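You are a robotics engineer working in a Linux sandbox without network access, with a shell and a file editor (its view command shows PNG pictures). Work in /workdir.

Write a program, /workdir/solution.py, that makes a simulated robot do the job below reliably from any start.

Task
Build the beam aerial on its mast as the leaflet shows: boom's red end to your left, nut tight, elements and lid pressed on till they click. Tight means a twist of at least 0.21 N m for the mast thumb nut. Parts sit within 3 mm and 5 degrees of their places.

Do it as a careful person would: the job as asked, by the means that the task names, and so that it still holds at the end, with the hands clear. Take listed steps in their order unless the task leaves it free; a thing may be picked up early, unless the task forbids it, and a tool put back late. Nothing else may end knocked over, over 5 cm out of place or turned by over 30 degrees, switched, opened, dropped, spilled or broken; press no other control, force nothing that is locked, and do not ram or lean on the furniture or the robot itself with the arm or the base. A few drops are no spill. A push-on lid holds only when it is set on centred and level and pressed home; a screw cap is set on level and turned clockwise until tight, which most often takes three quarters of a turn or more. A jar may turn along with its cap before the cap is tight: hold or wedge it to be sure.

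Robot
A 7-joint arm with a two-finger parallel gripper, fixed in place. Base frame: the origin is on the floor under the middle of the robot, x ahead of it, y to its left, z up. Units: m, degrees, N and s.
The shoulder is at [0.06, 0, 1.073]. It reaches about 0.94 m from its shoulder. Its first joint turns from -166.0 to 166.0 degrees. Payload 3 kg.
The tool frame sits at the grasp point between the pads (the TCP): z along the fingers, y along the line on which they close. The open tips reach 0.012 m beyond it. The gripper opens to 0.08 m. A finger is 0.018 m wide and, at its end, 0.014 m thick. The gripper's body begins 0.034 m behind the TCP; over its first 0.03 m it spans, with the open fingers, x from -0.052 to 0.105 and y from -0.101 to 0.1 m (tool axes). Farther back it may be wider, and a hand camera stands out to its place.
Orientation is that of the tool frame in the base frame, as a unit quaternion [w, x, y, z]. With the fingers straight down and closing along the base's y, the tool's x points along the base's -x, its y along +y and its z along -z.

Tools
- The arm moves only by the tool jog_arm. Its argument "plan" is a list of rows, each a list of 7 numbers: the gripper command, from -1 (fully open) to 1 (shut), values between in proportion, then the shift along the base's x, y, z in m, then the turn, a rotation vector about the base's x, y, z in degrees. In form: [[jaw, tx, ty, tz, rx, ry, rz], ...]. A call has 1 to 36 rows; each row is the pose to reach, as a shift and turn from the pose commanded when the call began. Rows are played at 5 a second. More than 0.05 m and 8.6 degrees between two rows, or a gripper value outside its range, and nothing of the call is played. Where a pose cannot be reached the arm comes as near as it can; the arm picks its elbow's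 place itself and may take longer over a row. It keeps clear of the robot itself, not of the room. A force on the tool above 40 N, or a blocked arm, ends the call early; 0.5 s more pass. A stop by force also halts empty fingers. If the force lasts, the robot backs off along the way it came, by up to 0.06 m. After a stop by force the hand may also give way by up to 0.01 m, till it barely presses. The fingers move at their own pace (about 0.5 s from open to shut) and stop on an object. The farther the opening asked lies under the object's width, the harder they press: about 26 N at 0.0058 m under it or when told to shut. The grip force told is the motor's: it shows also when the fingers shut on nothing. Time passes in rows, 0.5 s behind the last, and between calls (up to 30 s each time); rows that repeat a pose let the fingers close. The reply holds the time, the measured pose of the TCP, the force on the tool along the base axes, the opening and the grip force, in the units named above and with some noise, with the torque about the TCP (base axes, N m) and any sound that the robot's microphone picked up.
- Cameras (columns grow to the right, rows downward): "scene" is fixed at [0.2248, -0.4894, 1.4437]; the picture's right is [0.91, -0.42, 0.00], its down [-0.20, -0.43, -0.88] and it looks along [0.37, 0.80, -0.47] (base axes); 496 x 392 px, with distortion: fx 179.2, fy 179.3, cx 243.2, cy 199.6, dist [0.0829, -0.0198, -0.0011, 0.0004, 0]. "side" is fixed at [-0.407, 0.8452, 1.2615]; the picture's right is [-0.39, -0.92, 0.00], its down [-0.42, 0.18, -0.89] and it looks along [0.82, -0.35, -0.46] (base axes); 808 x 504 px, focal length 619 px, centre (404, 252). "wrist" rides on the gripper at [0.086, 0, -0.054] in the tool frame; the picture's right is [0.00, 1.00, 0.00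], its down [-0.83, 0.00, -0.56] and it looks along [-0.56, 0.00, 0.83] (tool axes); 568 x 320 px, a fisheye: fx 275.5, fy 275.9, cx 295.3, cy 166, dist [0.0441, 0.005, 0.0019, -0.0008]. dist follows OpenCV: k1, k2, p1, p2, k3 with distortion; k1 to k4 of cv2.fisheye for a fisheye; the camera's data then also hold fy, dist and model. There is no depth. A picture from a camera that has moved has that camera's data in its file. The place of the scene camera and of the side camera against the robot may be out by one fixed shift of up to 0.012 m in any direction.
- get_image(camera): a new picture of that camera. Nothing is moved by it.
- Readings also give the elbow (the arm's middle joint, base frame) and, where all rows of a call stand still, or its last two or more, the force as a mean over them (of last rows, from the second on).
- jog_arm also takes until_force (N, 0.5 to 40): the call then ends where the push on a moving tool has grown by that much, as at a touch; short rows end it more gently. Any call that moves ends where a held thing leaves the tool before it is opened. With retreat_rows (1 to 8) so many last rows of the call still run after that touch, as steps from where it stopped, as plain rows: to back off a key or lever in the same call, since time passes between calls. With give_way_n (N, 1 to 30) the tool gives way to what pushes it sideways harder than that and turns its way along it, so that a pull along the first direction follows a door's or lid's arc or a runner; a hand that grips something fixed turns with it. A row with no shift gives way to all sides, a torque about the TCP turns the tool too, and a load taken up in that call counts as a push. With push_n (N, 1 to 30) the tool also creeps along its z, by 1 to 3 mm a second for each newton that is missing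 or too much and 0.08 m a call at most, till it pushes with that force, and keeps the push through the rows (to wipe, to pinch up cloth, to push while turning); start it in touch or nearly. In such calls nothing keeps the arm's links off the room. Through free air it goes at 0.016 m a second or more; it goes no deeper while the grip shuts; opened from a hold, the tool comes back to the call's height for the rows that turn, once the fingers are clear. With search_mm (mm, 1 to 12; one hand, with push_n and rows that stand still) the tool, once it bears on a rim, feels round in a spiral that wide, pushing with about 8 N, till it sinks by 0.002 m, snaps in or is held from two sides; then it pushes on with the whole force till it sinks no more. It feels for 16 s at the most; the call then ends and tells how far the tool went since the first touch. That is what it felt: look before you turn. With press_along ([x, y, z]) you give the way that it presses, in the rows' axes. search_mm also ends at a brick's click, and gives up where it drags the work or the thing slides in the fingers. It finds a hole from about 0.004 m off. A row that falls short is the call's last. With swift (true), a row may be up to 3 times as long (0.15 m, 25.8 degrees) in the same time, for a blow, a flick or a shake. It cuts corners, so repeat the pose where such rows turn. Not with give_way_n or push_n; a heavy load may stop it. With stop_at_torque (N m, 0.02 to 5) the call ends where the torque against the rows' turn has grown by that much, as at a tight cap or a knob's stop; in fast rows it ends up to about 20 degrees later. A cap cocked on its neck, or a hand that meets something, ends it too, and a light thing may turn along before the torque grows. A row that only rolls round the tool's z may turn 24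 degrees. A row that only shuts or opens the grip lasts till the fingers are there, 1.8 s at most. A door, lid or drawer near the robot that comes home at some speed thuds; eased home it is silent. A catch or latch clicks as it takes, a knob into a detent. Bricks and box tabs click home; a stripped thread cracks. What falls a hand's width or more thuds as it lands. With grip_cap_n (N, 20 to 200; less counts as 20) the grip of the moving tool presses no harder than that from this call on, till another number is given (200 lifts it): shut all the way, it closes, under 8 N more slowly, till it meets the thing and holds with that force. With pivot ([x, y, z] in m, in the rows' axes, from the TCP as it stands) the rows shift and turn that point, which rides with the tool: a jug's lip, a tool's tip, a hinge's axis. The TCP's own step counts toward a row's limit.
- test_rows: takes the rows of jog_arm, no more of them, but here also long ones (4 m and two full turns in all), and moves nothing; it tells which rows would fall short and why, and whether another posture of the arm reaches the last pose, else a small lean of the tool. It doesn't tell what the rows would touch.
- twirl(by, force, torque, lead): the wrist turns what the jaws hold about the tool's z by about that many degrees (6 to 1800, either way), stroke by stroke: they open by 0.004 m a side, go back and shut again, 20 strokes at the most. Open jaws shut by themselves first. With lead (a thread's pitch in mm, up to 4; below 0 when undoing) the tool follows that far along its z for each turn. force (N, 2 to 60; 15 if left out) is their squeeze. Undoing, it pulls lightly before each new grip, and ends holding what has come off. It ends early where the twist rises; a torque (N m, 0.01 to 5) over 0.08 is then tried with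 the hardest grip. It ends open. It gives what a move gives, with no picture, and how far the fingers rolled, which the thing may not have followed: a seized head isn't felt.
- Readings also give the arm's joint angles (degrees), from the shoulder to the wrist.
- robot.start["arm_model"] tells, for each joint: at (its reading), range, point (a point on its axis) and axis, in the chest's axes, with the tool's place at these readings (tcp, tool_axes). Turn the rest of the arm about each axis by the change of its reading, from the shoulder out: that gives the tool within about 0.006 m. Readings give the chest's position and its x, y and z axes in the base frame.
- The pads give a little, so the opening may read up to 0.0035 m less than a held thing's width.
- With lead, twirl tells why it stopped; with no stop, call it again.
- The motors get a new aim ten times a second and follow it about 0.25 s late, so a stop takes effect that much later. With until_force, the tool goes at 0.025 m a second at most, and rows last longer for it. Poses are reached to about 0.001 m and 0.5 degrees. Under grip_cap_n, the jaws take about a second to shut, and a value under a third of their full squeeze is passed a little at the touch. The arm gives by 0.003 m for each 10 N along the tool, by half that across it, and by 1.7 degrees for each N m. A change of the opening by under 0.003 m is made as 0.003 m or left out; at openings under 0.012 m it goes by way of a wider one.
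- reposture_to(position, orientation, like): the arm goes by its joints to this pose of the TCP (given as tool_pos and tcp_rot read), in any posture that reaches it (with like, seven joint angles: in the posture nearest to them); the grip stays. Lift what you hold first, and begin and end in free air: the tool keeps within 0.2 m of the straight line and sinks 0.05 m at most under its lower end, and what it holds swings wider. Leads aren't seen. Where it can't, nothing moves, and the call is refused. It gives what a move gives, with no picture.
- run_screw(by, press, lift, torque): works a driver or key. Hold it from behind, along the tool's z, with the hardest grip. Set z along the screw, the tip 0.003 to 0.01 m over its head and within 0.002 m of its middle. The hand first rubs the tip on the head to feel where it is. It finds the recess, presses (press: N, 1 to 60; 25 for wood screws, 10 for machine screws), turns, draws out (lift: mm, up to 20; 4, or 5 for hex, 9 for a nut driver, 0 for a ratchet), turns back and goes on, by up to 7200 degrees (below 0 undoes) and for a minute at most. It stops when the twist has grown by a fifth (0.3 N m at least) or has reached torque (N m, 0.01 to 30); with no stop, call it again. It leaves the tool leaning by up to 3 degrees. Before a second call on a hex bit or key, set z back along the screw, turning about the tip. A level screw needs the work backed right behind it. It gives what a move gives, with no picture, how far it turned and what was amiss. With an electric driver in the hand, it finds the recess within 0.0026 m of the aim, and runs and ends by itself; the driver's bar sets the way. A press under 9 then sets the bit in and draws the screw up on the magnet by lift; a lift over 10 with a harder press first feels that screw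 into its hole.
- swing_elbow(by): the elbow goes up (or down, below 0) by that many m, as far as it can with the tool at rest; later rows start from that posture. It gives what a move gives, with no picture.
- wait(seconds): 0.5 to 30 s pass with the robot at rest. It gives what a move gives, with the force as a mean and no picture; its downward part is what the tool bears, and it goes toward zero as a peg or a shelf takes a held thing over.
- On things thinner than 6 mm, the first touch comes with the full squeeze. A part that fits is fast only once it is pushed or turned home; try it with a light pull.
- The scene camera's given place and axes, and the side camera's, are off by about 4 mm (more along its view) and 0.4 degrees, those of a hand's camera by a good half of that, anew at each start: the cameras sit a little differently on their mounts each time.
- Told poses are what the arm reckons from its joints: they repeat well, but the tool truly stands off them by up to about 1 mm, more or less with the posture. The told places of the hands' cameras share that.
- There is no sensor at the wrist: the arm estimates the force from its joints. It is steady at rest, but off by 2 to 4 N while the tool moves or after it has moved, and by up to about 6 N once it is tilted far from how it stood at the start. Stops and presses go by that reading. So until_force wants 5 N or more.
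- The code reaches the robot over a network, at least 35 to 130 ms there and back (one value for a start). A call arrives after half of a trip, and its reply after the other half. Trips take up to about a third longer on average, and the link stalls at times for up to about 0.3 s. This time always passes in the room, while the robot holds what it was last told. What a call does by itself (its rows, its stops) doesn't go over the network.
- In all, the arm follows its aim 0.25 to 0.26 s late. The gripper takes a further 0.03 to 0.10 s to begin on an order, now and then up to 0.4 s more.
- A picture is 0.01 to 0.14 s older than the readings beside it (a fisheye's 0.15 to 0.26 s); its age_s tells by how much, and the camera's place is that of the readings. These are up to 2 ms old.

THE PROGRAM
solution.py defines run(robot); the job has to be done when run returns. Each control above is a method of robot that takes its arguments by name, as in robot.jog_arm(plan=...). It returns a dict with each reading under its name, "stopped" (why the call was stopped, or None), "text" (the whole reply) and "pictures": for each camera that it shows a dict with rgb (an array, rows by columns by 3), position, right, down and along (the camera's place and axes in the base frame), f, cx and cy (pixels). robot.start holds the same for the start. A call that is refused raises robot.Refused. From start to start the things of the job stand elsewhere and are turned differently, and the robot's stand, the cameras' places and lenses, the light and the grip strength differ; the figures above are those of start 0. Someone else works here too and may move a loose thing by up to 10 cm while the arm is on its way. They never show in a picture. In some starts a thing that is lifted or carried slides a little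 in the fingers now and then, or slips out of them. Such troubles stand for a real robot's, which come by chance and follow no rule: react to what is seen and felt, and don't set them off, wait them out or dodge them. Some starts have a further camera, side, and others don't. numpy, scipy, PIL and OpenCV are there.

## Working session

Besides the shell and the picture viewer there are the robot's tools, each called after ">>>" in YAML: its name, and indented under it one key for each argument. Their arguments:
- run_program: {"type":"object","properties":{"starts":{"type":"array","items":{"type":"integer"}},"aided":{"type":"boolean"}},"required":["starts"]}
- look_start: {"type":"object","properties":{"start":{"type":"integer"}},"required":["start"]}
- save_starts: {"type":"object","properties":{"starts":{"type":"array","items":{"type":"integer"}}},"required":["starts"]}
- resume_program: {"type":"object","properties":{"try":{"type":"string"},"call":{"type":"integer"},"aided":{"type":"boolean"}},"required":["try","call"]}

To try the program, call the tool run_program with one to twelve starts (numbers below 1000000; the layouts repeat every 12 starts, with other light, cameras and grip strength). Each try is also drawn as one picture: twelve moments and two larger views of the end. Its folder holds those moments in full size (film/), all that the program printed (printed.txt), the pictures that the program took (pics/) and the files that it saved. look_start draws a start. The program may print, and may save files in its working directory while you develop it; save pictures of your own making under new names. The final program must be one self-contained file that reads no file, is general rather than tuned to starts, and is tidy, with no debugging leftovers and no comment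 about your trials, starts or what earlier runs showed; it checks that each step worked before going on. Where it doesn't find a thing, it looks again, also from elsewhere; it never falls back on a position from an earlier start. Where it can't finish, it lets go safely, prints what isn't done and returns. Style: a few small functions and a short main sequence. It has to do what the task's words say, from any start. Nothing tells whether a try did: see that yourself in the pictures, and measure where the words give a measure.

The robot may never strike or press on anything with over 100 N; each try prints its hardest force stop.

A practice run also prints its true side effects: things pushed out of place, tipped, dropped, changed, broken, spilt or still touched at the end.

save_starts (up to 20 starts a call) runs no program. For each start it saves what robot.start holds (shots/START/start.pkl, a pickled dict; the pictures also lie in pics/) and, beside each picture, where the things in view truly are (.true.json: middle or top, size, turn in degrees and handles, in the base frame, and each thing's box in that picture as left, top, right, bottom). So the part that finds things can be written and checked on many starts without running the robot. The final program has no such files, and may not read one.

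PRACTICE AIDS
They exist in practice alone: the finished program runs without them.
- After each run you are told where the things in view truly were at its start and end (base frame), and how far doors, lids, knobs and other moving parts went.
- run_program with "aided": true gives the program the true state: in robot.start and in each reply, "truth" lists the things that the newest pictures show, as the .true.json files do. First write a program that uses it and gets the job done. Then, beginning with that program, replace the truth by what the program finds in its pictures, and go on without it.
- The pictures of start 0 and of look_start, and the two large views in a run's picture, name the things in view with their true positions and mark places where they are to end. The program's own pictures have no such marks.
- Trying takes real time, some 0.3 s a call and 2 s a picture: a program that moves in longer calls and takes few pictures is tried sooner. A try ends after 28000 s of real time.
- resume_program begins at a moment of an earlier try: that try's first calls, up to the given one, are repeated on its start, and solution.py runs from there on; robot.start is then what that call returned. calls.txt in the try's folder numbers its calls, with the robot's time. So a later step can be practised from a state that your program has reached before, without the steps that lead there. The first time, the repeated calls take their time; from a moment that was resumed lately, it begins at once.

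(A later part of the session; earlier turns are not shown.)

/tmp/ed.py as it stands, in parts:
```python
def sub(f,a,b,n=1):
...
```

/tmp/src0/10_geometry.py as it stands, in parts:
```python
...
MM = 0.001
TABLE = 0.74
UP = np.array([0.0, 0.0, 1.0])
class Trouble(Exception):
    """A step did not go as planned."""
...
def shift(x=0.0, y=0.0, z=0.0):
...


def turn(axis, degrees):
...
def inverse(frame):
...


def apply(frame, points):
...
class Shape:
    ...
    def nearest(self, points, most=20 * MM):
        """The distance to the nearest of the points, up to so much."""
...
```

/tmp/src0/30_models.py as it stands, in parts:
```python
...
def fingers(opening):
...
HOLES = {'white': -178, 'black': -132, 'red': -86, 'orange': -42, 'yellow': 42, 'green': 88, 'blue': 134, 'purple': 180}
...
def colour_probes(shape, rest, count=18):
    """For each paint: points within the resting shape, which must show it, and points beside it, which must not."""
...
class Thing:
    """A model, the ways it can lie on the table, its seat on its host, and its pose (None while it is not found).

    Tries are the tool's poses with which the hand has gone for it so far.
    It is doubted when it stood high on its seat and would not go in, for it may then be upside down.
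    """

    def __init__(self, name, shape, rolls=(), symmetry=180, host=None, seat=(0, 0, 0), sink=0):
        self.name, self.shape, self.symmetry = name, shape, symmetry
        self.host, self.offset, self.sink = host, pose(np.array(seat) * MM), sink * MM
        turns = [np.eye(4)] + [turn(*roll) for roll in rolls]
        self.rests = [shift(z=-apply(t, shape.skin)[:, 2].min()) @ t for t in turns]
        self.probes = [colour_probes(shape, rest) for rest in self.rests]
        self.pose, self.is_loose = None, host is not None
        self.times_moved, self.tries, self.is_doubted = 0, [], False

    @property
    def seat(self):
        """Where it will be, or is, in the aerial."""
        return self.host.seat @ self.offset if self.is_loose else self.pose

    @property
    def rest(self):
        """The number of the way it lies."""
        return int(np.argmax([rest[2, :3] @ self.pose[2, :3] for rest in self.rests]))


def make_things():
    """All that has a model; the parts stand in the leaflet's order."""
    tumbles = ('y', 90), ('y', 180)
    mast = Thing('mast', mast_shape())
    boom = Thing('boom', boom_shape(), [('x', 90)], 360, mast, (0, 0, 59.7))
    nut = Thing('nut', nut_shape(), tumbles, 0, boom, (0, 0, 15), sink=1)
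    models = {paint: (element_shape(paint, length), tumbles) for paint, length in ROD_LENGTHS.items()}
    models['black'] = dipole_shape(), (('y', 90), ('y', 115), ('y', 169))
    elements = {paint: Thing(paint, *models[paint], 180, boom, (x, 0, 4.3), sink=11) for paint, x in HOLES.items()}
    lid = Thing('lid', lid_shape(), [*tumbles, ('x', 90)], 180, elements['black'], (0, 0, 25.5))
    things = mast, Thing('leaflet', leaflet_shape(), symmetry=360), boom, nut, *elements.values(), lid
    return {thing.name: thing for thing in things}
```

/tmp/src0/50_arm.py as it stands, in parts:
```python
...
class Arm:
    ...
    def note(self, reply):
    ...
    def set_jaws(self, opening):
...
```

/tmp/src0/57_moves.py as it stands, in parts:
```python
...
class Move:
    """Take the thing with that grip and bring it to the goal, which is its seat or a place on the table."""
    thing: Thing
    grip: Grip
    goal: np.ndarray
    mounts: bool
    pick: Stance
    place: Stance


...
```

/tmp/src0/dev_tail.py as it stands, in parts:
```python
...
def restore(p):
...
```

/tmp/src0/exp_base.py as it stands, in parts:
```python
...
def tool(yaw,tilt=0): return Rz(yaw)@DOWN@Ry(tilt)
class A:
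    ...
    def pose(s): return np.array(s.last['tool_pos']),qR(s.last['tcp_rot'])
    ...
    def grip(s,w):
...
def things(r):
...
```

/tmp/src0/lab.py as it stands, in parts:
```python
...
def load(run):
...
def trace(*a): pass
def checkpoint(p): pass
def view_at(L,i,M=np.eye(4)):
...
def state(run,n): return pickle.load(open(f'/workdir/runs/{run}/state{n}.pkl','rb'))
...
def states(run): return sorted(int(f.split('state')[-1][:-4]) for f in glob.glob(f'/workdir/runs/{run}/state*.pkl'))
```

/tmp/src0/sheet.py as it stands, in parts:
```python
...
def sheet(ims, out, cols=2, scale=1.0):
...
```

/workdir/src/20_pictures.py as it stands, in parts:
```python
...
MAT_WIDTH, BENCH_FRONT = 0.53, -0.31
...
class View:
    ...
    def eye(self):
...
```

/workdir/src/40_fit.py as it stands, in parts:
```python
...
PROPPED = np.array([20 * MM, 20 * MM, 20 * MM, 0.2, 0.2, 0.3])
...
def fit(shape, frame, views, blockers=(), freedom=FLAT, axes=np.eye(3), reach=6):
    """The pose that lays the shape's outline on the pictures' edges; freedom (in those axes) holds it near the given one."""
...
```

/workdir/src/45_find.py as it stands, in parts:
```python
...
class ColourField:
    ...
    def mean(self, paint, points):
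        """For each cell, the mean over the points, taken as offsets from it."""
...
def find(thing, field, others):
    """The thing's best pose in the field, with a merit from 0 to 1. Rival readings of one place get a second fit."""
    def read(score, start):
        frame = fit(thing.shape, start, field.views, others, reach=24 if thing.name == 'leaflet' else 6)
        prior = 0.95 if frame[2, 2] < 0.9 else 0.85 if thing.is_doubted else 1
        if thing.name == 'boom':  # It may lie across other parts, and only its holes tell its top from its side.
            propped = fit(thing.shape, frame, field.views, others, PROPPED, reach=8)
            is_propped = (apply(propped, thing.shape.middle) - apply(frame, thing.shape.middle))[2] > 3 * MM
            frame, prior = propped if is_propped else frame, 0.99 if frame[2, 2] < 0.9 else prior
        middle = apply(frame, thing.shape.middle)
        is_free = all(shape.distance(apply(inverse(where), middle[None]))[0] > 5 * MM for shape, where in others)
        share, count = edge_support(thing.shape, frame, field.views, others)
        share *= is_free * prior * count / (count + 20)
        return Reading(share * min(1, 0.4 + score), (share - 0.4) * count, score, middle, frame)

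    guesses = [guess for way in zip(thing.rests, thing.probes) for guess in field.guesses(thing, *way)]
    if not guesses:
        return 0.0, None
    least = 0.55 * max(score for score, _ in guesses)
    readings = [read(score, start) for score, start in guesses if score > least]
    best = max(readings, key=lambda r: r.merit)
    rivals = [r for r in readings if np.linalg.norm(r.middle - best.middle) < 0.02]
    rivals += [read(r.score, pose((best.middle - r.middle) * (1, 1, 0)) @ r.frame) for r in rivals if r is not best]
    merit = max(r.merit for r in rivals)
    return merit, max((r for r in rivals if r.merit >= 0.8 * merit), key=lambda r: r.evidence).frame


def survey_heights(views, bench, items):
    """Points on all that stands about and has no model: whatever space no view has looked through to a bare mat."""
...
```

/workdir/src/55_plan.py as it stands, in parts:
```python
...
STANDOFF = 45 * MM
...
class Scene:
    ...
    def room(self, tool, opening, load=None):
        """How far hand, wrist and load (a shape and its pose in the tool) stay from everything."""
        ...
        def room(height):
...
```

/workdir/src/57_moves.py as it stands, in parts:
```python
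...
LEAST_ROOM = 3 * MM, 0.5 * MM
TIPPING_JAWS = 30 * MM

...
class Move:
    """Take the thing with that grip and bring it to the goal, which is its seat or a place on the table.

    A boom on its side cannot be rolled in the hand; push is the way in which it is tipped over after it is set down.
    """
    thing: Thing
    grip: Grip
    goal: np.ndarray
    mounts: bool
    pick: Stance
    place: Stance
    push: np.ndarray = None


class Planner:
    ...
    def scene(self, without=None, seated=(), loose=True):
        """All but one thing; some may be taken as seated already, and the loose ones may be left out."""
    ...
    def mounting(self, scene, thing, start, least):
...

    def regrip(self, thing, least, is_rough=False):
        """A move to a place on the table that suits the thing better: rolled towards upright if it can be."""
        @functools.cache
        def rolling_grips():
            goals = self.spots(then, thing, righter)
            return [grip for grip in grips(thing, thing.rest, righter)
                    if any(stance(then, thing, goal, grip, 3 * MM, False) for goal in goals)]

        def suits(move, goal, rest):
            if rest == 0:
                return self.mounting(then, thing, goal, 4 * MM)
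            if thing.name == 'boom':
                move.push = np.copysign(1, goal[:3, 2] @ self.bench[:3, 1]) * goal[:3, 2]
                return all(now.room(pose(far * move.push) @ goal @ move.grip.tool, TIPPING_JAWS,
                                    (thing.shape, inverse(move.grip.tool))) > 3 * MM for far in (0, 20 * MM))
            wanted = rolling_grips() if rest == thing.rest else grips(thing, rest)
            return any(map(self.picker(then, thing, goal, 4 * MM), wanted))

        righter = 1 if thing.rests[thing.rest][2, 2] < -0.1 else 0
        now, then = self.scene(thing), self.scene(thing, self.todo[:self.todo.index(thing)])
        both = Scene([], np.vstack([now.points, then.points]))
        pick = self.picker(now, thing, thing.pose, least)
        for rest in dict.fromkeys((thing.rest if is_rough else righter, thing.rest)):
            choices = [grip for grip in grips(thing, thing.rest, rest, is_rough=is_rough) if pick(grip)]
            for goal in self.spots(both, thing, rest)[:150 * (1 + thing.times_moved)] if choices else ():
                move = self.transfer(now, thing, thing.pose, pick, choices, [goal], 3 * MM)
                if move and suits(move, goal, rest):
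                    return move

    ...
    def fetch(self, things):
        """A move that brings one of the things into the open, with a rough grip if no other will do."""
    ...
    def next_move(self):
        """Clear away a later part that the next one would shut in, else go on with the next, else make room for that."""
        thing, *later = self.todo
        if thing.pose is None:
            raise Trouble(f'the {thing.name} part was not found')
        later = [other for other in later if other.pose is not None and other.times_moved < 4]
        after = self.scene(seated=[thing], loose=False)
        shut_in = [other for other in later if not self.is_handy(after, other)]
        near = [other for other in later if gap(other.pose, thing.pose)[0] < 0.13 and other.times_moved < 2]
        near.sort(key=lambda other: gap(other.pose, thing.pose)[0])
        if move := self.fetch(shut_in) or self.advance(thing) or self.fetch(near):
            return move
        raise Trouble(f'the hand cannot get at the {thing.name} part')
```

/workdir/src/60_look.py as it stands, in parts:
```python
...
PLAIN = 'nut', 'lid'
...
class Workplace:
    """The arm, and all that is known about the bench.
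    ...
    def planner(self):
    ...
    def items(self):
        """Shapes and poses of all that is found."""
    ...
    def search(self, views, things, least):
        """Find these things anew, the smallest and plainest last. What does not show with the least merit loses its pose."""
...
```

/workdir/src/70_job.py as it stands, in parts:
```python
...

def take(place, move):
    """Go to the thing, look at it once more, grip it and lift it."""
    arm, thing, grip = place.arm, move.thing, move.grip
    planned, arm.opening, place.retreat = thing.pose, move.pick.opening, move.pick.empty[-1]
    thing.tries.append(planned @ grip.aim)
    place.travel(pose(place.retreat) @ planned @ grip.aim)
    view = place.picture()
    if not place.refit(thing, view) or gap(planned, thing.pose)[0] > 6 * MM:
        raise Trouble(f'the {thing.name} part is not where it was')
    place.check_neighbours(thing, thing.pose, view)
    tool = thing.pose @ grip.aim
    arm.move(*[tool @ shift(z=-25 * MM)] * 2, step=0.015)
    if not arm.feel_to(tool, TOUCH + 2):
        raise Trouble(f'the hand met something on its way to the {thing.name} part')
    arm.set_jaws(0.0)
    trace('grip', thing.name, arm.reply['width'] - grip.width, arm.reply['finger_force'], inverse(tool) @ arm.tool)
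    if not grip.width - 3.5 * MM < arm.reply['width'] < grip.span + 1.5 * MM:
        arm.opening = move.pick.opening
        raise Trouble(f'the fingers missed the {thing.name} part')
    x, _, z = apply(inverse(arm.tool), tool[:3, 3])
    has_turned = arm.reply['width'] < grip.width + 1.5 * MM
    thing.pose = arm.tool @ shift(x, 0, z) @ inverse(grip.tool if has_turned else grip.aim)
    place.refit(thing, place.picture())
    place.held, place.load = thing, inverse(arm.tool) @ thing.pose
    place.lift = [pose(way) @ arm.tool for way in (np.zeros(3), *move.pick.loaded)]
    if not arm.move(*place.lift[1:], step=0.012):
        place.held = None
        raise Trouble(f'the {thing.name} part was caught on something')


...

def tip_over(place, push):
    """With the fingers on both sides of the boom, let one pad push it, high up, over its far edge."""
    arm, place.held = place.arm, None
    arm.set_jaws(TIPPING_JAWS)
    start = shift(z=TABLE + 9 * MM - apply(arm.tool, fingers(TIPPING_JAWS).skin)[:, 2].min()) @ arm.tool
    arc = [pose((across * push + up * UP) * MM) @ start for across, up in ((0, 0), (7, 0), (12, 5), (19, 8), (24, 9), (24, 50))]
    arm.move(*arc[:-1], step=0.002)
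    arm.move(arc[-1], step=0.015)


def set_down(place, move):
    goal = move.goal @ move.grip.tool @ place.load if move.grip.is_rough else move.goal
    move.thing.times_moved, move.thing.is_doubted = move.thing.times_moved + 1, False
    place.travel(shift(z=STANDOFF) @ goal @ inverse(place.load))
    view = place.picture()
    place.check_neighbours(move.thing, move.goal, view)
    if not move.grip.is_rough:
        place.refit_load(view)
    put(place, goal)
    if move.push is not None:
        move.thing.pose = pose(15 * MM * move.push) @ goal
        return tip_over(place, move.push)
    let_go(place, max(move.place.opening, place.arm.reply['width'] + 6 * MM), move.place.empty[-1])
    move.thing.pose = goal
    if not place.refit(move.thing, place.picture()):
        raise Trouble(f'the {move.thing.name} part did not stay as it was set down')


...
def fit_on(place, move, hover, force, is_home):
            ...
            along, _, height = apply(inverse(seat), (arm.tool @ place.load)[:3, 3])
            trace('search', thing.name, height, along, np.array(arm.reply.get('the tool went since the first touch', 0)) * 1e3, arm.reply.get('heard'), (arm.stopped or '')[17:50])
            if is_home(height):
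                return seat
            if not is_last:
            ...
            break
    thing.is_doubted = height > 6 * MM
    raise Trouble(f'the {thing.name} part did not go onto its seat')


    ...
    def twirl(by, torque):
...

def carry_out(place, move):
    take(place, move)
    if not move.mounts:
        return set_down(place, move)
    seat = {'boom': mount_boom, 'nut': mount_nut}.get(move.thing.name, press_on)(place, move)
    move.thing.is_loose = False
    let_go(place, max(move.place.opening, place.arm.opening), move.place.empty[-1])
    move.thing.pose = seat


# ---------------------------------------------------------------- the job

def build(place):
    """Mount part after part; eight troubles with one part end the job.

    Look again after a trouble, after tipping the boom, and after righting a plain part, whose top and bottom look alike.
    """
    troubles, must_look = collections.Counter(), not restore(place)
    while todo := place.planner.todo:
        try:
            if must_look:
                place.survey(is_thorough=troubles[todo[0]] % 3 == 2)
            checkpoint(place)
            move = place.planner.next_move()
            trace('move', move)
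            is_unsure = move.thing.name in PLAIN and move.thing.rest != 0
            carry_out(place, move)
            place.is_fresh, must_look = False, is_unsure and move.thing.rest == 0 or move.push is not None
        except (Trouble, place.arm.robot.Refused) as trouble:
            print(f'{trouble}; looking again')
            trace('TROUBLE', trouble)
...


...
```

```bash
cd /workdir; export OMP_NUM_THREADS=1; cat > /tmp/bt.py <<'E'
exec(open('/workdir/src/lab.py').read())
for run in sys.argv[1:]:
    tr=open(f'/workdir/runs/{run}/trace.txt').read().split('\n'); L=load(run); B=inverse(state(run,states(run)[0])[1])
    m=next(int(l.split()[0]) for l in tr if 'MONKEY' in l); ev=[]; last=None
    for j,(n,k,r) in enumerate(L):
        T=r.get('truth') or []
        for t in (T['things'] if isinstance(T,dict) else T):
            if t['name']=='aerial boom' and n=='get_image':
                c=np.r_[apply(B,np.array(t['centre']))*1e3,t['yaw'],t['tilt']]
                if last is None or abs(c-last).max()>4: ev.append((j,f'   TRUE {c.round()}')); last=c
    ev+=[(int(l.split()[0]),l[:150]) for l in tr if l and any(w in l for w in (' move ','TROUBLE','MONKEY','find boom','search white','search boom','touch white','down boom','grip boom'))]
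    print(run); 
    for j,l in sorted([e for e in ev if e[0]>=m],key=lambda e:e[0])[:32]: print(' ',j,l)
E
python3 /tmp/bt.py 037_start24 037_start26
```

```text
037_start24
  92 92 185 MONKEY boom [279.4 594.9 834.5][126.3 -51.9 -21.7]
  94 94 188 TROUBLE monkey dropped the boom
  99    TRUE [ -20. -229.    7.  -46.  180.]
  120 120 228 find boom 0.83 [256.  533.4 740. ][ -0.   0. -46.]
  120 120 228 move boom MOUNT 0 lean 0 0 w15 a216.0 open 29 29 cost 0.0 0.0
  126 126 261 grip boom -0.2mm 40.70 [-0.2 -0.2  0.2][ 0.2 -0.1  0.1]
  132    TRUE [ -1.  -1. 112. -45. 180.]
  135    TRUE [ -0.  -2.  97. -45. 180.]
  138 138 282 search boom 0.2mm -0.2mm [-0.2 -0.7 -0.2] None  it sank and bears again, or is h
  140 140 284 move nut MOUNT 0 lean 0 0 w27 a80.0 open 41 41 cost 0.0 0.1
  143    TRUE [ -0.  -2.  67. -46. 180.]
  171 171 501 move white MOUNT 0 lean 20 20 w20 a156.0 open 26 34 cost 1.2 2.4
  189 189 529 touch white 0.3mm
  190 190 534 search white 0.4mm -0.4mm [ 0.1 -0.5  0.1] None  it sank and bears again, or is h
  192 192 540 search white 0.5mm -0.3mm [ 0.1 -0.5  0. ] None  it sank and bears again, or is h
  200 200 549 touch white 0.7mm
  201 201 555 search white 0.6mm 0.1mm [0.3 0.2 0. ] None  it sank and bears again, or is h
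  203 203 560 search white 0.8mm -0.3mm [-0.1 -0.5  0.1] None  it sank and bears again, or is h
  211 211 569 touch white 0.3mm
  212 212 574 search white 0.2mm 0.1mm [0.  0.4 0. ] None  it sank and bears again, or is h
  214 214 580 search white 0.5mm -0.2mm [-0.3 -0.8  0.1] None  it sank and bears again, or is h
  215 215 582 TROUBLE the white part did not go onto its seat
  245 245 633 move white MOUNT 0 lean 20 20 w20 a156.0 open 26 34 cost 1.2 2.4
  263 263 680 touch white 0.4mm
  264 264 686 search white 0.4mm -0.0mm [0.3 0.2 0. ] None  it sank and bears again, or is h
  266 266 691 search white 0.4mm -0.4mm [ 0.2 -0.4  0.1] None  it sank and bears again, or is h
  274 274 700 touch white 1.0mm
  275 275 706 search white 0.8mm -0.1mm [ 0.3  0.3 -0.1] None  it sank and bears again, or is h
  277 277 713 search white 0.9mm -0.1mm [-0.2 -0.4  0.1] None  it sank and bears again, or is h
  285 285 721 touch white 6.8mm
  286 286 726 search white 1.0mm 0.1mm [-0.1 -0.5  0.1] None  it sank and bears again, or is h
  288 288 731 search white 1.2mm -0.0mm [-0.3 -0.2  0.2] None  it sank and bears again, or is h
037_start26
  54 54 115 MONKEY boom [255.2 545.3 844.2][120.3 -46.7 -23.5]
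  56 56 117 TROUBLE monkey dropped the boom
  61    TRUE [  -6. -215.    7.  -44.  180.]
  82 82 157 find boom 0.85 [248.6 489.5 740. ][  0.    0.  -43.9]
  82 82 157 move boom MOUNT 0 lean 0 0 w15 a216.0 open 29 29 cost 0.0 0.0
  88 88 189 grip boom -0.5mm 30.90 [ 0.5  0.  -0.2][ 0.  -0.3 -0.4]
  94    TRUE [-11.  -2. 112. -45. 180.]
  97    TRUE [-10.  -2.  97. -45. 180.]
  100 100 208 search boom 0.8mm -0.6mm [-0.4  0.8 -0.2] None  it sank and bears again, or is h
  102 102 210 move nut MOUNT 0 lean 0 0 w27 a80.0 open 41 41 cost 0.0 0.0
  105    TRUE [-11.  -2.  67. -45. 180.]
  135 135 440 move white rest 0 lean 5 5 w25 a140.0 open 39 39 cost 0.0 0.6
  153 153 467 move white MOUNT 0 lean -10 -10 w20 a175.0 open 34 34 cost 0.0 1.3
  170 170 492 touch white 11.2mm
  171 171 496 search white 0.4mm -0.5mm [ -0.1  -0.3 -10.3] None  it sank and bears again, or is h
  173 173 501 search white 0.6mm 0.1mm [-0.3 -0.6  0.1] None  it sank and bears again, or is h
  181 181 509 touch white 10.2mm
  182 182 512 search white 0.4mm 0.0mm [ 0.  -0.1 -6.5] None  it sank and bears again, or is h
  184 184 517 search white 0.3mm 0.3mm [-0.3 -0.7  0.1] None  it sank and bears again, or is h
  192 192 525 touch white 10.6mm
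  193 193 528 search white 0.6mm -0.0mm [ -0.2  -0.3 -10.2] None  it sank and bears again, or is h
  195 195 533 search white 0.3mm -0.1mm [-0.7 -0.7  0.1] None  it sank and bears again, or is h
  196 196 535 TROUBLE the white part did not go onto its seat
  225 225 581 move white MOUNT 0 lean 10 10 w20 a175.0 open 34 34 cost 0.0 1.3
  243 243 625 touch white 7.8mm
  244 244 630 search white -0.3mm 2.2mm [-1.7  1.9 -8.1] None  it sank and bears again, or is h
  246 246 637 search white -0.3mm 2.2mm [-0.4  0.2  0. ] None  it sank and bears again, or is h
  254 254 645 touch white 7.9mm
  255 255 649 search white -0.2mm 1.8mm [-1.5  1.7 -8. ] None  it sank and bears again, or is h
  257 257 656 search white -0.2mm 2.0mm [-0.2  0.4  0. ] None  it sank and bears again, or is h
  265 265 664 touch white 9.5mm
  266 266 672 search white -0.4mm 1.7mm [ 0.1  0.4 -0.1] None  it sank and bears again, or is h
```

```bash
cd /workdir; export OMP_NUM_THREADS=1; python3 /tmp/bt.py 037_start25 037_start29
```

```text
037_start25
  71 71 138 MONKEY boom [280.7 576.9 859.4][125.2 -55.1 -22.6]
  73 73 141 TROUBLE monkey dropped the boom
  78    TRUE [ -12. -195.    8.  -58.   90.]
  99 99 181 find boom 0.70 [251.3 517.8 747.7][ 81.6 -45.  -45. ]
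  99 99 181 move blue rest 1 lean 0 0 w25 a270.0 open 39 39 cost 0.0 0.0
  117 117 235 move boom rest 1 lean -5 -5 w15 a234.0 open 21 29 cost 1.7 0.0
  124 124 250 grip boom 0.2mm 31.00 [ 0.1 -0.3  0.5][ 0.3  0.  -0.1]
  130    TRUE [ 117. -277.   53.  -46.   90.]
  132 132 260 down boom False [0.2 0.2 0.4][0. 0. 0.]
  138    TRUE [ 118. -268.    8.  -47.   90.]
  159 159 303 find boom 0.70 [289.2 375.3 747.7][ 84.4 -37.  -37. ]
  159 159 303 move boom rest 1 lean 0 0 w15 a252.0 open 29 29 cost 0.0 0.0
  165 165 336 grip boom 0.2mm 31.80 [-0.3  0.6 -0. ][-0.3 -0.   0.2]
  171    TRUE [ 116. -277.   53.  -46.   90.]
  173 173 346 down boom True [-0.3 -0.4  0.7][0. 0. 0.]
  179    TRUE [ 117. -270.    8.  -47.   90.]
  200 200 389 find boom 0.68 [286.6 373.7 747.7][ 84.4 -37.  -37. ]
  200 200 389 move boom rest 1 lean 0 0 w15 a252.0 open 29 29 cost 0.0 0.0
  206 206 420 grip boom 0.2mm 31.10 [-0.1 -0.7  0.3][-0.2 -0.1  0.2]
  212    TRUE [ 116. -277.   53.  -46.   90.]
  214 214 430 down boom True [ 0.6 -0.4  0.4][0. 0. 0.]
  220    TRUE [ 117. -270.    8.  -46.   90.]
  241 241 474 find boom 0.65 [286.7 374.4 747.7][ 84.7 -36.1 -36.1]
  241 241 474 move boom rest 1 lean 0 0 w15 a252.0 open 29 29 cost 0.0 0.0
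  247 247 509 grip boom 0.2mm 30.60 [ 0.5 -0.3  0.1][-0.  -0.1 -0.1]
  253    TRUE [ 115. -277.   52.  -46.   90.]
  255 255 519 down boom False [ 0.3 -0.1  0.5][0. 0. 0.]
  261    TRUE [ 115. -270.    8.  -45.   90.]
  282 282 561 find boom 0.64 [286.1 375.9 747.7][ 85. -35. -35.]
  282 282 561 move boom rest 1 lean 0 0 w15 a252.0 open 29 29 cost 0.0 0.0
  288 288 594 grip boom 0.2mm 30.80 [0.2 0.8 0.1][ 0.2 -0.1 -0.2]
  294    TRUE [ 115. -277.   53.  -46.   90.]
037_start29
  151 151 306 MONKEY boom [248.7 570.3 839.4][126.5 -50.6 -21.1]
  153 153 308 TROUBLE monkey dropped the boom
  158    TRUE [  -9. -179.   33.  -44.   91.]
  179 179 349 find boom 0.39 [250.  538.6 740. ][  0.    0.  -43.8]
  203 203 408 find boom 0.51 [248.3 525.4 772.4][ 39.6  97.6 104.6]
  227 227 473 find boom 0.25 [246.  541.3 743.7][  0.2   0.1 -43.9]
  227 227 473 TROUBLE the boom part was not found
  253 253 540 find boom 0.39 [250.  538.4 740. ][  0.    0.  -43.8]
  277 277 598 find boom 0.47 [260.8 524.6 765. ][  5.2  -1.8 -43.9]
  301 301 663 find boom 0.25 [251.  546.2 750.7][ 83.8 -33.6 -34.8]
  301 301 663 TROUBLE the boom part was not found
  327 327 730 find boom 0.37 [250.1 538.3 740. ][  0.    0.  -43.8]
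  351 351 792 find boom 0.47 [260.7 524.5 765.1][  4.4  -1.5 -43.9]
  375 375 856 find boom 0.25 [245.4 541.5 743.3][ -0.7   0.4 -43.9]
  375 375 856 TROUBLE the boom part was not found
  401 401 924 find boom 0.38 [250.2 538.5 740. ][  0.    0.  -43.8]
  425 425 989 find boom 0.53 [253.6 531.7 765.1][  5.6  -2.1 -43.9]
  449 449 1054 find boom 0.25 [245.8 541.2 743.6][ -0.2   0.2 -43.9]
  449 449 1054 TROUBLE the boom part was not found
  475 475 1121 find boom 0.41 [255.3 543.5 747.7][ 85.2 -34.3 -34.3]
  499 499 1184 find boom 0.47 [260.8 524.6 764.9][  5.3  -1.9 -43.9]
  523 523 1250 find boom 0.25 [250.4 545.9 758.4][ 85.3 -37.1 -32.1]
  523 523 1250 TROUBLE the boom part was not found
  549 549 1317 find boom 0.38 [255.6 542.9 747.7][ 85.2 -34.2 -34.2]
  573 573 1382 find boom 0.54 [239.8 533.4 772.1][ 39.4  98.  104.1]
  597 597 1447 find boom 0.25 [245.7 541.  743.5][ -0.5   0.2 -43.9]
  597 597 1447 TROUBLE the boom part was not found
```

```bash
cd /workdir; export OMP_NUM_THREADS=1; cat > /tmp/tb.py <<'E'
exec(open('/workdir/src/lab.py').read())
ims=[]
for run,calls in (('037_start24',(88,90,123,128)),('037_start26',(50,52,85,90))):
    L=load(run); g=[i for i,(n,k,r) in enumerate(L) if n=='get_image']
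    tr=open(f'/workdir/runs/{run}/trace.txt').read().split('\n')
    gr=[int(l.split()[0]) for l in tr if 'grip boom' in l]
    for n in gr[:2]:
        a=max(i for i in g if i<n); b=min(i for i in g if i>n)
        for i in (a,b):
            im=L[i][2]['pictures']['wrist']['rgb'][:,200:390,::-1]; ims.append(cv2.resize(im,None,fx=2,fy=2,interpolation=cv2.INTER_CUBIC))
sheet(ims,'/tmp/o.png',4)
E
python3 /tmp/tb.py
```

```text
(no output)
```

View /tmp/o.png

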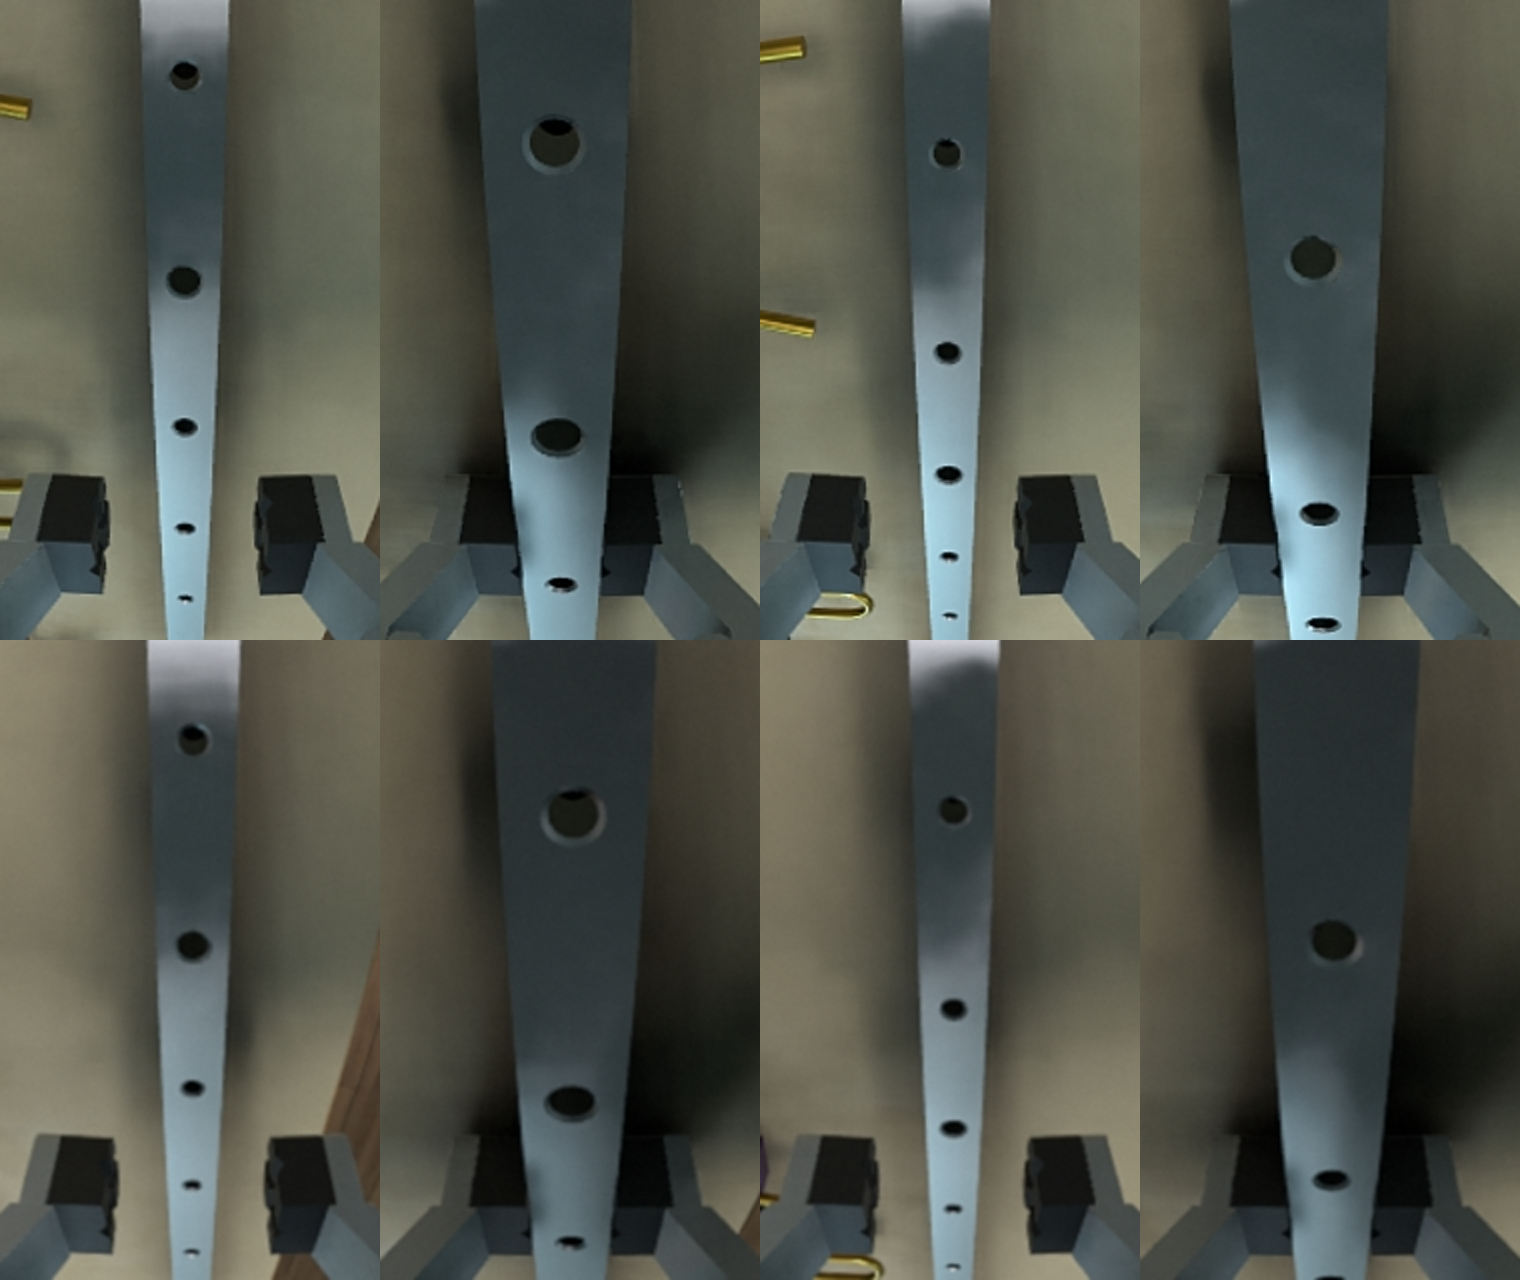

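```bash
cd /workdir; export OMP_NUM_THREADS=1; python3 - <<'E'
import re
f='/workdir/src/70_job.py'; s=open(f).read()
a=s.index('def tip_over'); b=s.index('def set_down')
s=s[:a]+'''def tip_over(place, push):
    """With the fingers on both sides of the boom: set one tip on its far top edge, and draw that edge over and down."""
    arm, place.held = place.arm, None
    arm.set_jaws(TIPPING_JAWS)
    tips = apply(arm.tool, fingers(TIPPING_JAWS).skin)[:, 2].min() - TABLE
    over = pose((20 * MM - tips) * UP - (TIPPING_JAWS / 2 - 4 * MM) * push) @ arm.tool
    arm.move(shift(z=over[2, 3] - arm.tool[2, 3]) @ arm.tool, over, over, step=0.01)
    arm.move(shift(z=-8 * MM) @ over, step=0.001, until_force=5)
    trace('tip', arm.stopped, (arm.tool - over)[2, 3] + 20 * MM, np.array(arm.reply['wrist_force']))
    arc = [pose((across * push - down * UP) * MM) @ arm.tool for across, down in _ARC]
    arm.move(*arc, step=0.002)
    trace('tipped', arm.stopped, np.array(arm.reply['wrist_force']))
    arm.move(shift(z=STANDOFF) @ arm.tool, step=0.015)
_ARC = ((0, 0.5), (7, 0.5), (11, 2.5), (15, 5.5), (21, 5.5))


'''+s[b:]
open(f,'w').write(s)
E
sed -i 's/^TIPPING_JAWS = 30/TIPPING_JAWS = 34/' src/57_moves.py
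cat > src/x_tip.py <<'E'


def _true(place):
    T = place.arm.robot.get_image(camera='scene')['truth']
    t = next(t for t in (T['things'] if isinstance(T, dict) else T) if t['name'] == 'aerial boom')
    print((apply(inverse(place.bench), np.array(t['centre'])) * 1e3).round(), t['yaw'], t['tilt'])
    return t
def build(place):
    restore(place); place.is_fresh = True
    boom = place.things['boom']
    for i in range(4):
        _true(place)
        move = place.planner.next_move()
        trace('move', move)
        carry_out(place, move)
        t = _true(place)
        F = boom.pose.copy(); F[:2, 3] += np.array(t['centre'][:2]) - apply(F, boom.shape.middle)[:2]
        boom.pose = F
E
./resume.sh 037_start25 159 src/x_tip.py
```

```text
1537 solution.py
```

>>> resume_program:
  try: "037_start25"
  call: 159
  aided: true

```text
start 25: the program ran to its end; ended at 424 s after 85 calls; force stops 0; side effects: none; picture: runs/038_start25/film.png
truly, at the start (base frame, m): aerial boom middle [0.209, 0.469, 0.747], turned -47.0 degrees; mast thumb nut middle [0.511, 0.579, 0.747], turned -6.0 degrees; white reflector element middle [0.356, 0.478, 0.753], turned -56.0 degrees; black dipole element middle [0.251, 0.639, 0.757], turned -35.0 degrees; red director element middle [0.454, 0.343, 0.75], turned -169.0 degrees; orange director element middle [0.208, 0.738, 0.75], turned 50.0 degrees; yellow director element middle [0.346, 0.577, 0.753], turned -42.0 degrees; green director element middle [0.143, 0.653, 0.753], turned -35.0 degrees; blue director element middle [0.415, 0.43, 0.75], turned -38.0 degrees; purple director element middle [0.272, 0.581, 0.753], turned -46.0 degrees; dipole lid middle [0.314, 0.805, 0.746], turned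 -123.0 degrees
truly, at the end (base frame, m): aerial boom middle [0.283, 0.373, 0.748], turned -48.0 degrees; mast thumb nut middle [0.247, 0.469, 0.747], turned 157.0 degrees; white reflector element middle [0.36, 0.481, 0.753], turned -55.0 degrees; black dipole element middle [0.251, 0.64, 0.757], turned -36.0 degrees; red director element middle [0.454, 0.343, 0.75], turned -169.0 degrees; orange director element middle [0.208, 0.738, 0.75], turned 50.0 degrees; yellow director element middle [0.346, 0.577, 0.753], turned -42.0 degrees; green director element middle [0.158, 0.608, 0.75], turned -158.0 degrees; blue director element middle [0.42, 0.445, 0.75], turned -46.0 degrees; purple director element middle [0.282, 0.59, 0.753], turned -49.0 degrees; dipole lid middle [0.496, 0.409, 0.746], turned 134.0 degrees; swab tube middle [0.509, 0.226, 0.783], turned -35.0 degrees; flux jar middle [0.569, 0.286, 0.764], turned -35.0 degrees; alcohol bottle middle [0.629, 0.346, 0.789], turned -35.0 degrees
[ 118. -268.    8.] -47.0 90
[ 118. -267.    7.] -45.0 0
[ 118. -267.    7.] -45.0 0
[ 113. -266.    8.] -45.0 90
[ 113. -266.    8.] -45.0 90
[ 116. -267.    7.] -48.0 180
[ 116. -267.    7.] -48.0 180
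[ 118. -267.    8.] -48.0 90
Not mounted: boom, nut, white, black, red, orange, yellow, green, blue, purple, lid
```

```bash
cd /workdir; export OMP_NUM_THREADS=1 OPENBLAS_NUM_THREADS=1; python3 - <<'E'
import sys; sys.path.insert(0,'/tmp')
from ed import sub
# models
sub('30_models.py','''    """A model, the ways it can lie on the table, its seat on its host, and its pose (None while it is not found).

    Tries are the tool's poses with which the hand has gone for it so far.
    It is doubted when it stood high on its seat and would not go in, for it may then be upside down.
    """

    def __init__(self, name, shape, rolls=(), symmetry=180, host=None, seat=(0, 0, 0), sink=0):
''','''    """A model, the ways it can lie on the table, its seat on its host, and its pose (None while it is not found).

    It is looked for at the given heights (mm) over the table.
    Tries are the tool's poses with which the hand has gone for it so far; way_back is the move that undoes its mounting.
    It is doubted when the way it fitted, or did not fit, hints that it is upside down.
    """

    def __init__(self, name, shape, rolls=(), symmetry=180, host=None, seat=(0, 0, 0), sink=0, heights=(0,)):
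''')
sub('30_models.py','''        self.probes = [colour_probes(shape, rest) for rest in self.rests]
''','''        lies = [shift(z=height * MM) @ rest for height in heights for rest in self.rests]
        self.probes = [(lie, colour_probes(shape, lie)) for lie in lies]
''')
sub('30_models.py','''        self.times_moved, self.tries, self.is_doubted = 0, [], False
''','''        self.times_moved, self.tries, self.way_back, self.is_doubted = 0, [], None, False
''')
sub('30_models.py','''        return int(np.argmax([rest[2, :3] @ self.pose[2, :3] for rest in self.rests]))
''','''        return int(np.argmax([rest[2, :3] @ self.pose[2, :3] for rest in self.rests]))

    def is_propped(self, frame):
        """Whether it is off the table in that pose."""
        return apply(frame, self.shape.skin)[:, 2].mean() > TABLE + 11 * MM and self.name == 'boom'
''')
sub('30_models.py',"360, mast, (0, 0, 59.7))","360, mast, (0, 0, 59.7), heights=(0, 20, 60))")
# find
sub('45_find.py','''        prior = 0.95 if frame[2, 2] < 0.9 else 0.85 if thing.is_doubted else 1
        if thing.name == 'boom':  # It may lie across other parts, and only its holes tell its top from its side.
            propped = fit(thing.shape, frame, field.views, others, PROPPED, reach=8)
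            is_propped = (apply(propped, thing.shape.middle) - apply(frame, thing.shape.middle))[2] > 3 * MM
            frame, prior = propped if is_propped else frame, 0.99 if frame[2, 2] < 0.9 else prior
''','''        prior = 0.95 if frame[2, 2] < 0.9 else 0.85 if thing.is_doubted else 1
        if thing.name == 'boom':  # It may lie across other parts, and only its holes tell its top from its side.
            propped = fit(thing.shape, frame, field.views, others, PROPPED, reach=8)
            frame, prior = propped if thing.is_propped(propped) else frame, 0.99 if frame[2, 2] < 0.9 else prior
''')
sub('45_find.py','for way in zip(thing.rests, thing.probes) for guess','for way in thing.probes for guess')
# planner
sub('57_moves.py','''            if rest == 0:
                return self.mounting(then, thing, goal, 4 * MM)
            if thing.name == 'boom':
                move.push = np.copysign(1, goal[:3, 2] @ self.bench[:3, 1]) * goal[:3, 2]
                return all(now.room(pose(far * move.push) @ goal @ move.grip.tool, TIPPING_JAWS,
                                    (thing.shape, inverse(move.grip.tool))) > 3 * MM for far in (0, 20 * MM))
''','''            if rest == 0:
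                return self.mounting(then, thing, goal, 4 * MM)
            if thing.name == 'boom':
                return self.can_tip(now, move)
''')
sub('57_moves.py','''    def regrip(self, thing, least, is_rough=False):
''','''    def can_tip(self, scene, move):
        """Whether there is room for hand and boom, and bench enough, to tip the boom over at the move's goal."""
        start, middle, end = (move.goal @ shift(z=across * MM) for across in (-11, 0, 16))
        return (apply(inverse(self.bench) @ end, move.thing.shape.skin)[:, 1].min() > BENCH_FRONT + 0.02
                and move.thing.shape.nearest(apply(inverse(end), scene.points)) > 3 * MM
                and all(scene.room(frame @ move.grip.tool, TIPPING_JAWS) > 2 * MM for frame in (start, middle, end)))

    def regrip(self, thing, least, is_rough=False):
''')
sub('57_moves.py','''    """Take the thing with that grip and bring it to the goal, which is its seat or a place on the table.

    A boom on its side cannot be rolled in the hand; push is the way in which it is tipped over after it is set down.
    """
''','''    """Take the thing with that grip and bring it to the goal, which is its seat or a place on the table."""
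''')
sub('57_moves.py','''    push: np.ndarray = None
''','')
sub('57_moves.py','''        later = [other for other in later if''','''        if thing.is_propped(thing.pose) and (move := self.fetch([thing])):
            return move
        later = [other for other in later if''')
sub('57_moves.py','''        """Clear away a later part that the next one would shut in, else go on with the next, else make room for that."""
''','''        """Clear away a later part that the next one would shut in, else go on with the next, else make room for that.

        A boom that lies on other things comes first, so that none is pulled from under it.
        """
''')
f='/workdir/src/70_job.py'; s=open(f).read()
a=s.index('def tip_over'); b=s.index('def set_down')
s=s[:a]+'''def tip_over(place, boom):
    """The boom is too long to be rolled in the hand: set one fingertip on its far top edge, and draw that over and down."""
    arm, across, place.held = place.arm, boom.pose[:3, 2], None
    arm.set_jaws(TIPPING_JAWS)
    above = shift(z=TABLE + 20 * MM - apply(arm.tool, fingers(TIPPING_JAWS).skin)[:, 2].min()) @ arm.tool
    over_edge = pose((4 * MM - TIPPING_JAWS / 2) * across) @ above
    arm.move(above, over_edge, over_edge, step=0.01)
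    arm.move(shift(z=-8 * MM) @ over_edge, step=0.001, until_force=5)
    trace('tip', arm.stopped, (arm.tool - over_edge)[2, 3] + 20 * MM)
    arc = (0, 0.5), (7, 0.5), (11, 2.5), (15, 5.5), (21, 5.5)
    arm.move(*(pose((far * across - down * UP) * MM) @ arm.tool for far, down in arc), step=0.002)
    arm.move(shift(z=STANDOFF) @ arm.tool, step=0.015)


'''+s[b:]
open(f,'w').write(s)
sub('70_job.py','''    if move.push is not None:
        move.thing.pose = pose(15 * MM * move.push) @ goal
        return tip_over(place, move.push)
''','''    if move.thing.name == 'boom' and move.thing.rest != 0:
        move.thing.pose = goal
        return tip_over(place, move.thing)
''')
sub('70_job.py','''    place.lift = [pose(way)''','''    if not thing.is_loose:
        unscrew(place)
    place.lift = [pose(way)''')
sub('70_job.py','''def take(place, move):
''','''def unscrew(place):
    """Turn the held nut till it comes off its stud."""
    arm, nut, place.held = place.arm, place.held, None
    for _ in range(4):
        arm.note(arm.robot.twirl(by=-1080, force=30, torque=0.5, lead=-1.0))
        trace('undo', arm.reply['fingers rolled'], arm.stopped, arm.reply['width'], arm.reply['finger_force'], arm.tool, arm.reply['text'][:400])
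        if arm.reply['finger_force'] > 5:
            place.held, nut.is_loose = nut, True
            return
    raise Trouble('the nut did not come off')


def take(place, move):
''')
sub('70_job.py','''    thing.is_doubted = height > 6 * MM
''','''    thing.is_doubted = height > 6 * MM
    thing.host.is_doubted = height < 2 * MM and not arm.clicks and len(thing.host.tries) > 1
''')
sub('70_job.py','''def carry_out(place, move):
    take(place, move)
''','''def carry_out(place, move):
    way_back = Move(move.thing, move.grip, move.thing.pose, False, move.place, move.pick)
    take(place, move)
''')
sub('70_job.py','''    move.thing.is_loose = False
''','''    move.thing.is_loose, move.thing.way_back = False, way_back
''')
sub('70_job.py','''# ---------------------------------------------------------------- the job

''','''# ---------------------------------------------------------------- the job

def check_boom(place):
    """A boom that has tumbled may be upside down. It looks the same then, but no element clicks onto it.

    In that case take the nut off again, and count the boom as lying on its side: it is then tipped over twice.
    """
    boom, nut = place.things['boom'], place.things['nut']
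    if boom.is_doubted and not boom.is_loose:
        if not nut.is_loose:
            carry_out(place, nut.way_back)
        boom.is_loose, boom.pose = True, boom.pose @ shift(0, 7.4 * MM, 7.4 * MM) @ turn('x', 90)


''')
sub('70_job.py','''            checkpoint(place)
''','''            checkpoint(place)
            check_boom(place)
''')
sub('70_job.py','''            is_unsure = move.thing.name in PLAIN and move.thing.rest != 0
            carry_out(place, move)
            place.is_fresh, must_look = False, is_unsure and move.thing.rest == 0 or move.push is not None
''','''            is_unsure = move.thing.name in PLAIN and move.thing.rest != 0
            carry_out(place, move)
            must_look = is_unsure and move.thing.rest == 0 or move.thing.name == 'boom' and not move.mounts
            place.is_fresh = False
''')
sub('70_job.py','after tipping the boom, and','after laying the boom down, and')
E
cat > /tmp/b13.py <<'E'
exec(open('/workdir/src/lab.py').read())
def setup(run,n,back):
    _,bench,clutter,mount,cast,T=state(run,n); L=load(run)
    p=Workplace.__new__(Workplace); p.held=None; p.things=make_things(); p.bench,p.clutter,p.mount,p.cast=bench,clutter,mount,cast
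    for k,(x,y) in T.items(): p.things[k].pose,p.things[k].is_loose=x,y
    return p,L
def trace(*a):
    if a[0]=='find': print(a[1],round(a[2],2),end=' ')
run='037_start29'; p,L=setup(run,states(run)[0],0)
g=[i for i,(n,k,r) in enumerate(L) if n=='get_image' and i>153]
for sel in (g[:8],g[:16],g[:24]):
    V=[view_at(L,i,p.mount) for i in sel]
    for v in V: v.tones-=np.float32(p.cast)
    t0=time.time(); p.search(V,[t for t in p.things.values() if t.is_loose],.4)
    b=p.things['boom']; print(round(time.time()-t0),'s',b.rest,apply(inverse(p.bench)@b.pose,b.shape.middle)*1e3,b.pose[2,:3])
    p.clutter=survey_heights(V,p.bench,p.items())
    t0=time.time(); m=p.planner.next_move(); print(time.time()-t0,m.thing.name,m.grip.is_rough,m.grip.tool[:3,3],(inverse(p.bench)@m.goal)[:2])
E
python3 /tmp/b13.py
```

```text
boom 0.75 white 0.59 black 0.52 red 0.63 orange 0.33 yellow 0.56 green 0.62 blue 0.59 purple 0.2 nut 0.8 lid 0.64 29 s 1 [ -10.804 -179.327   33.633] [-0.     0.998 -0.067]
1.9300668239593506 boom False [-0.03   0.006  0.007] [[ 1.    -0.    -0.    -0.075]
 [ 0.     0.    -1.    -0.225]]
boom 0.73 white 0.59 black 0.52 red 0.65 orange 0.18 yellow 0.59 green 0.64 blue 0.63 purple 0.31 nut 0.82 lid 0.63 56 s 1 [ -10.928 -179.269   32.838] [-0.003  0.998 -0.061]
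1.6247162818908691 boom False [-0.03   0.006  0.007] [[ 1.    -0.    -0.    -0.075]
 [ 0.     0.    -1.    -0.225]]
boom 0.7 white 0.59 black 0.51 red 0.63 orange 0.29 yellow 0.59 green 0.62 blue 0.65 purple 0.32 nut 0.83 lid 0.61 71 s 1 [ -10.934 -179.374   33.008] [-0.002  0.999 -0.052]
1.7076997756958008 boom False [-0.03   0.006  0.007] [[ 1.    -0.    -0.    -0.075]
 [ 0.     0.    -1.    -0.225]]
```

```bash
cd /workdir; export OMP_NUM_THREADS=1; python3 - <<'E'
import sys; sys.path.insert(0,'/tmp')
from ed import sub
sub('70_job.py','''    thing.host.is_doubted = height < 2 * MM and not arm.clicks and len(thing.host.tries) > 1
''','''    thing.host.is_doubted = thing.name in HOLES and height < 2 * MM and not arm.clicks and len(thing.host.tries) > 1
''')
E
cat > src/x_down.py <<'E'


_take = take
def take(place, move):
    place.things['boom'].tries += [np.eye(4)] * 2 * (not place.things['boom'].tries)
    if not place.things['white'].is_loose:
        raise KeyboardInterrupt
    _take(place, move)
_build = build
def build(place):
    try: _build(place)
    except KeyboardInterrupt: pass
E
ls runs/037_start24 | tr '\n' ' '; ./resume.sh 037_start24 140 src/x_down.py
```

```text
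calls.txt film film.png log.pkl pics printed.txt solution.py state120.pkl state140.pkl state171.pkl state24.pkl state245.pkl state367.pkl state43.pkl state439.pkl state511.pkl state63.pkl state632.pkl state651.pkl state725.pkl state799.pkl state82.pkl trace.txt 1570 solution.py
```

>>> resume_program:
  try: "037_start24"
  call: 140
  aided: true

```text
start 24: the program ran to its end; ended at 3921 s after 1030 calls; force stops 0; side effects: none; picture: runs/039_start24/film.png
truly, at the start (base frame, m): aerial boom middle [0.25, 0.528, 0.747], turned -45.0 degrees; mast thumb nut middle [0.513, 0.441, 0.747], turned -72.0 degrees; white reflector element middle [0.395, 0.514, 0.753], turned -51.0 degrees; black dipole element middle [0.266, 0.643, 0.757], turned -42.0 degrees; red director element middle [0.441, 0.353, 0.75], turned 104.0 degrees; orange director element middle [0.15, 0.743, 0.75], turned -179.0 degrees; yellow director element middle [0.341, 0.544, 0.753], turned -58.0 degrees; green director element middle [0.305, 0.778, 0.753], turned -53.0 degrees; blue director element middle [0.422, 0.63, 0.753], turned -39.0 degrees; purple director element middle [0.328, 0.619, 0.753], turned -61.0 degrees; dipole lid middle [0.231, 0.841, 0.746], turned -154.0 degrees
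truly, at the end (base frame, m): aerial boom middle [0.425, 0.685, 0.807], turned -45.0 degrees; mast thumb nut middle [0.428, 0.682, 0.822], turned -179.0 degrees; white reflector element middle [0.302, 0.808, 0.817], turned -45.0 degrees; black dipole element middle [0.267, 0.644, 0.757], turned -42.0 degrees; red director element middle [0.441, 0.353, 0.75], turned 104.0 degrees; orange director element middle [0.153, 0.752, 0.75], turned -136.0 degrees; yellow director element middle [0.354, 0.542, 0.753], turned -59.0 degrees; green director element middle [0.461, 0.486, 0.753], turned 136.0 degrees; blue director element middle [0.455, 0.412, 0.753], turned 123.0 degrees; purple director element middle [0.328, 0.619, 0.753], turned -61.0 degrees; dipole lid middle [0.224, 0.715, 0.746], turned 106.0 degrees; blue test plug middle [0.152, 0.879, 0.746], turned -45.0 degrees; blue test plug middle [0.115, 0.915, 0.746], turned -45.0 degrees; beam aerial leaflet middle [0.582, 0.844, 0.873], turned -34.0 degrees; blue test lead middle [0.048, 0.812, 0.743]; black test plug middle [0.077, 0.953, 0.746], turned -45.0 degrees
The nut is tight at 0.3 N m.
the white part did not go onto its seat; looking again
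The nut is tight at 0.3 N m.
the white part did not go onto its seat; looking again
The nut is tight at 0.26 N m.
the white part did not go onto its seat; looking again
The nut is tight at 0.3 N m.
the white part did not go onto its seat; looking again
The nut is tight at 0.3 N m.
Not mounted: black, red, orange, yellow, green, blue, purple, lid
```

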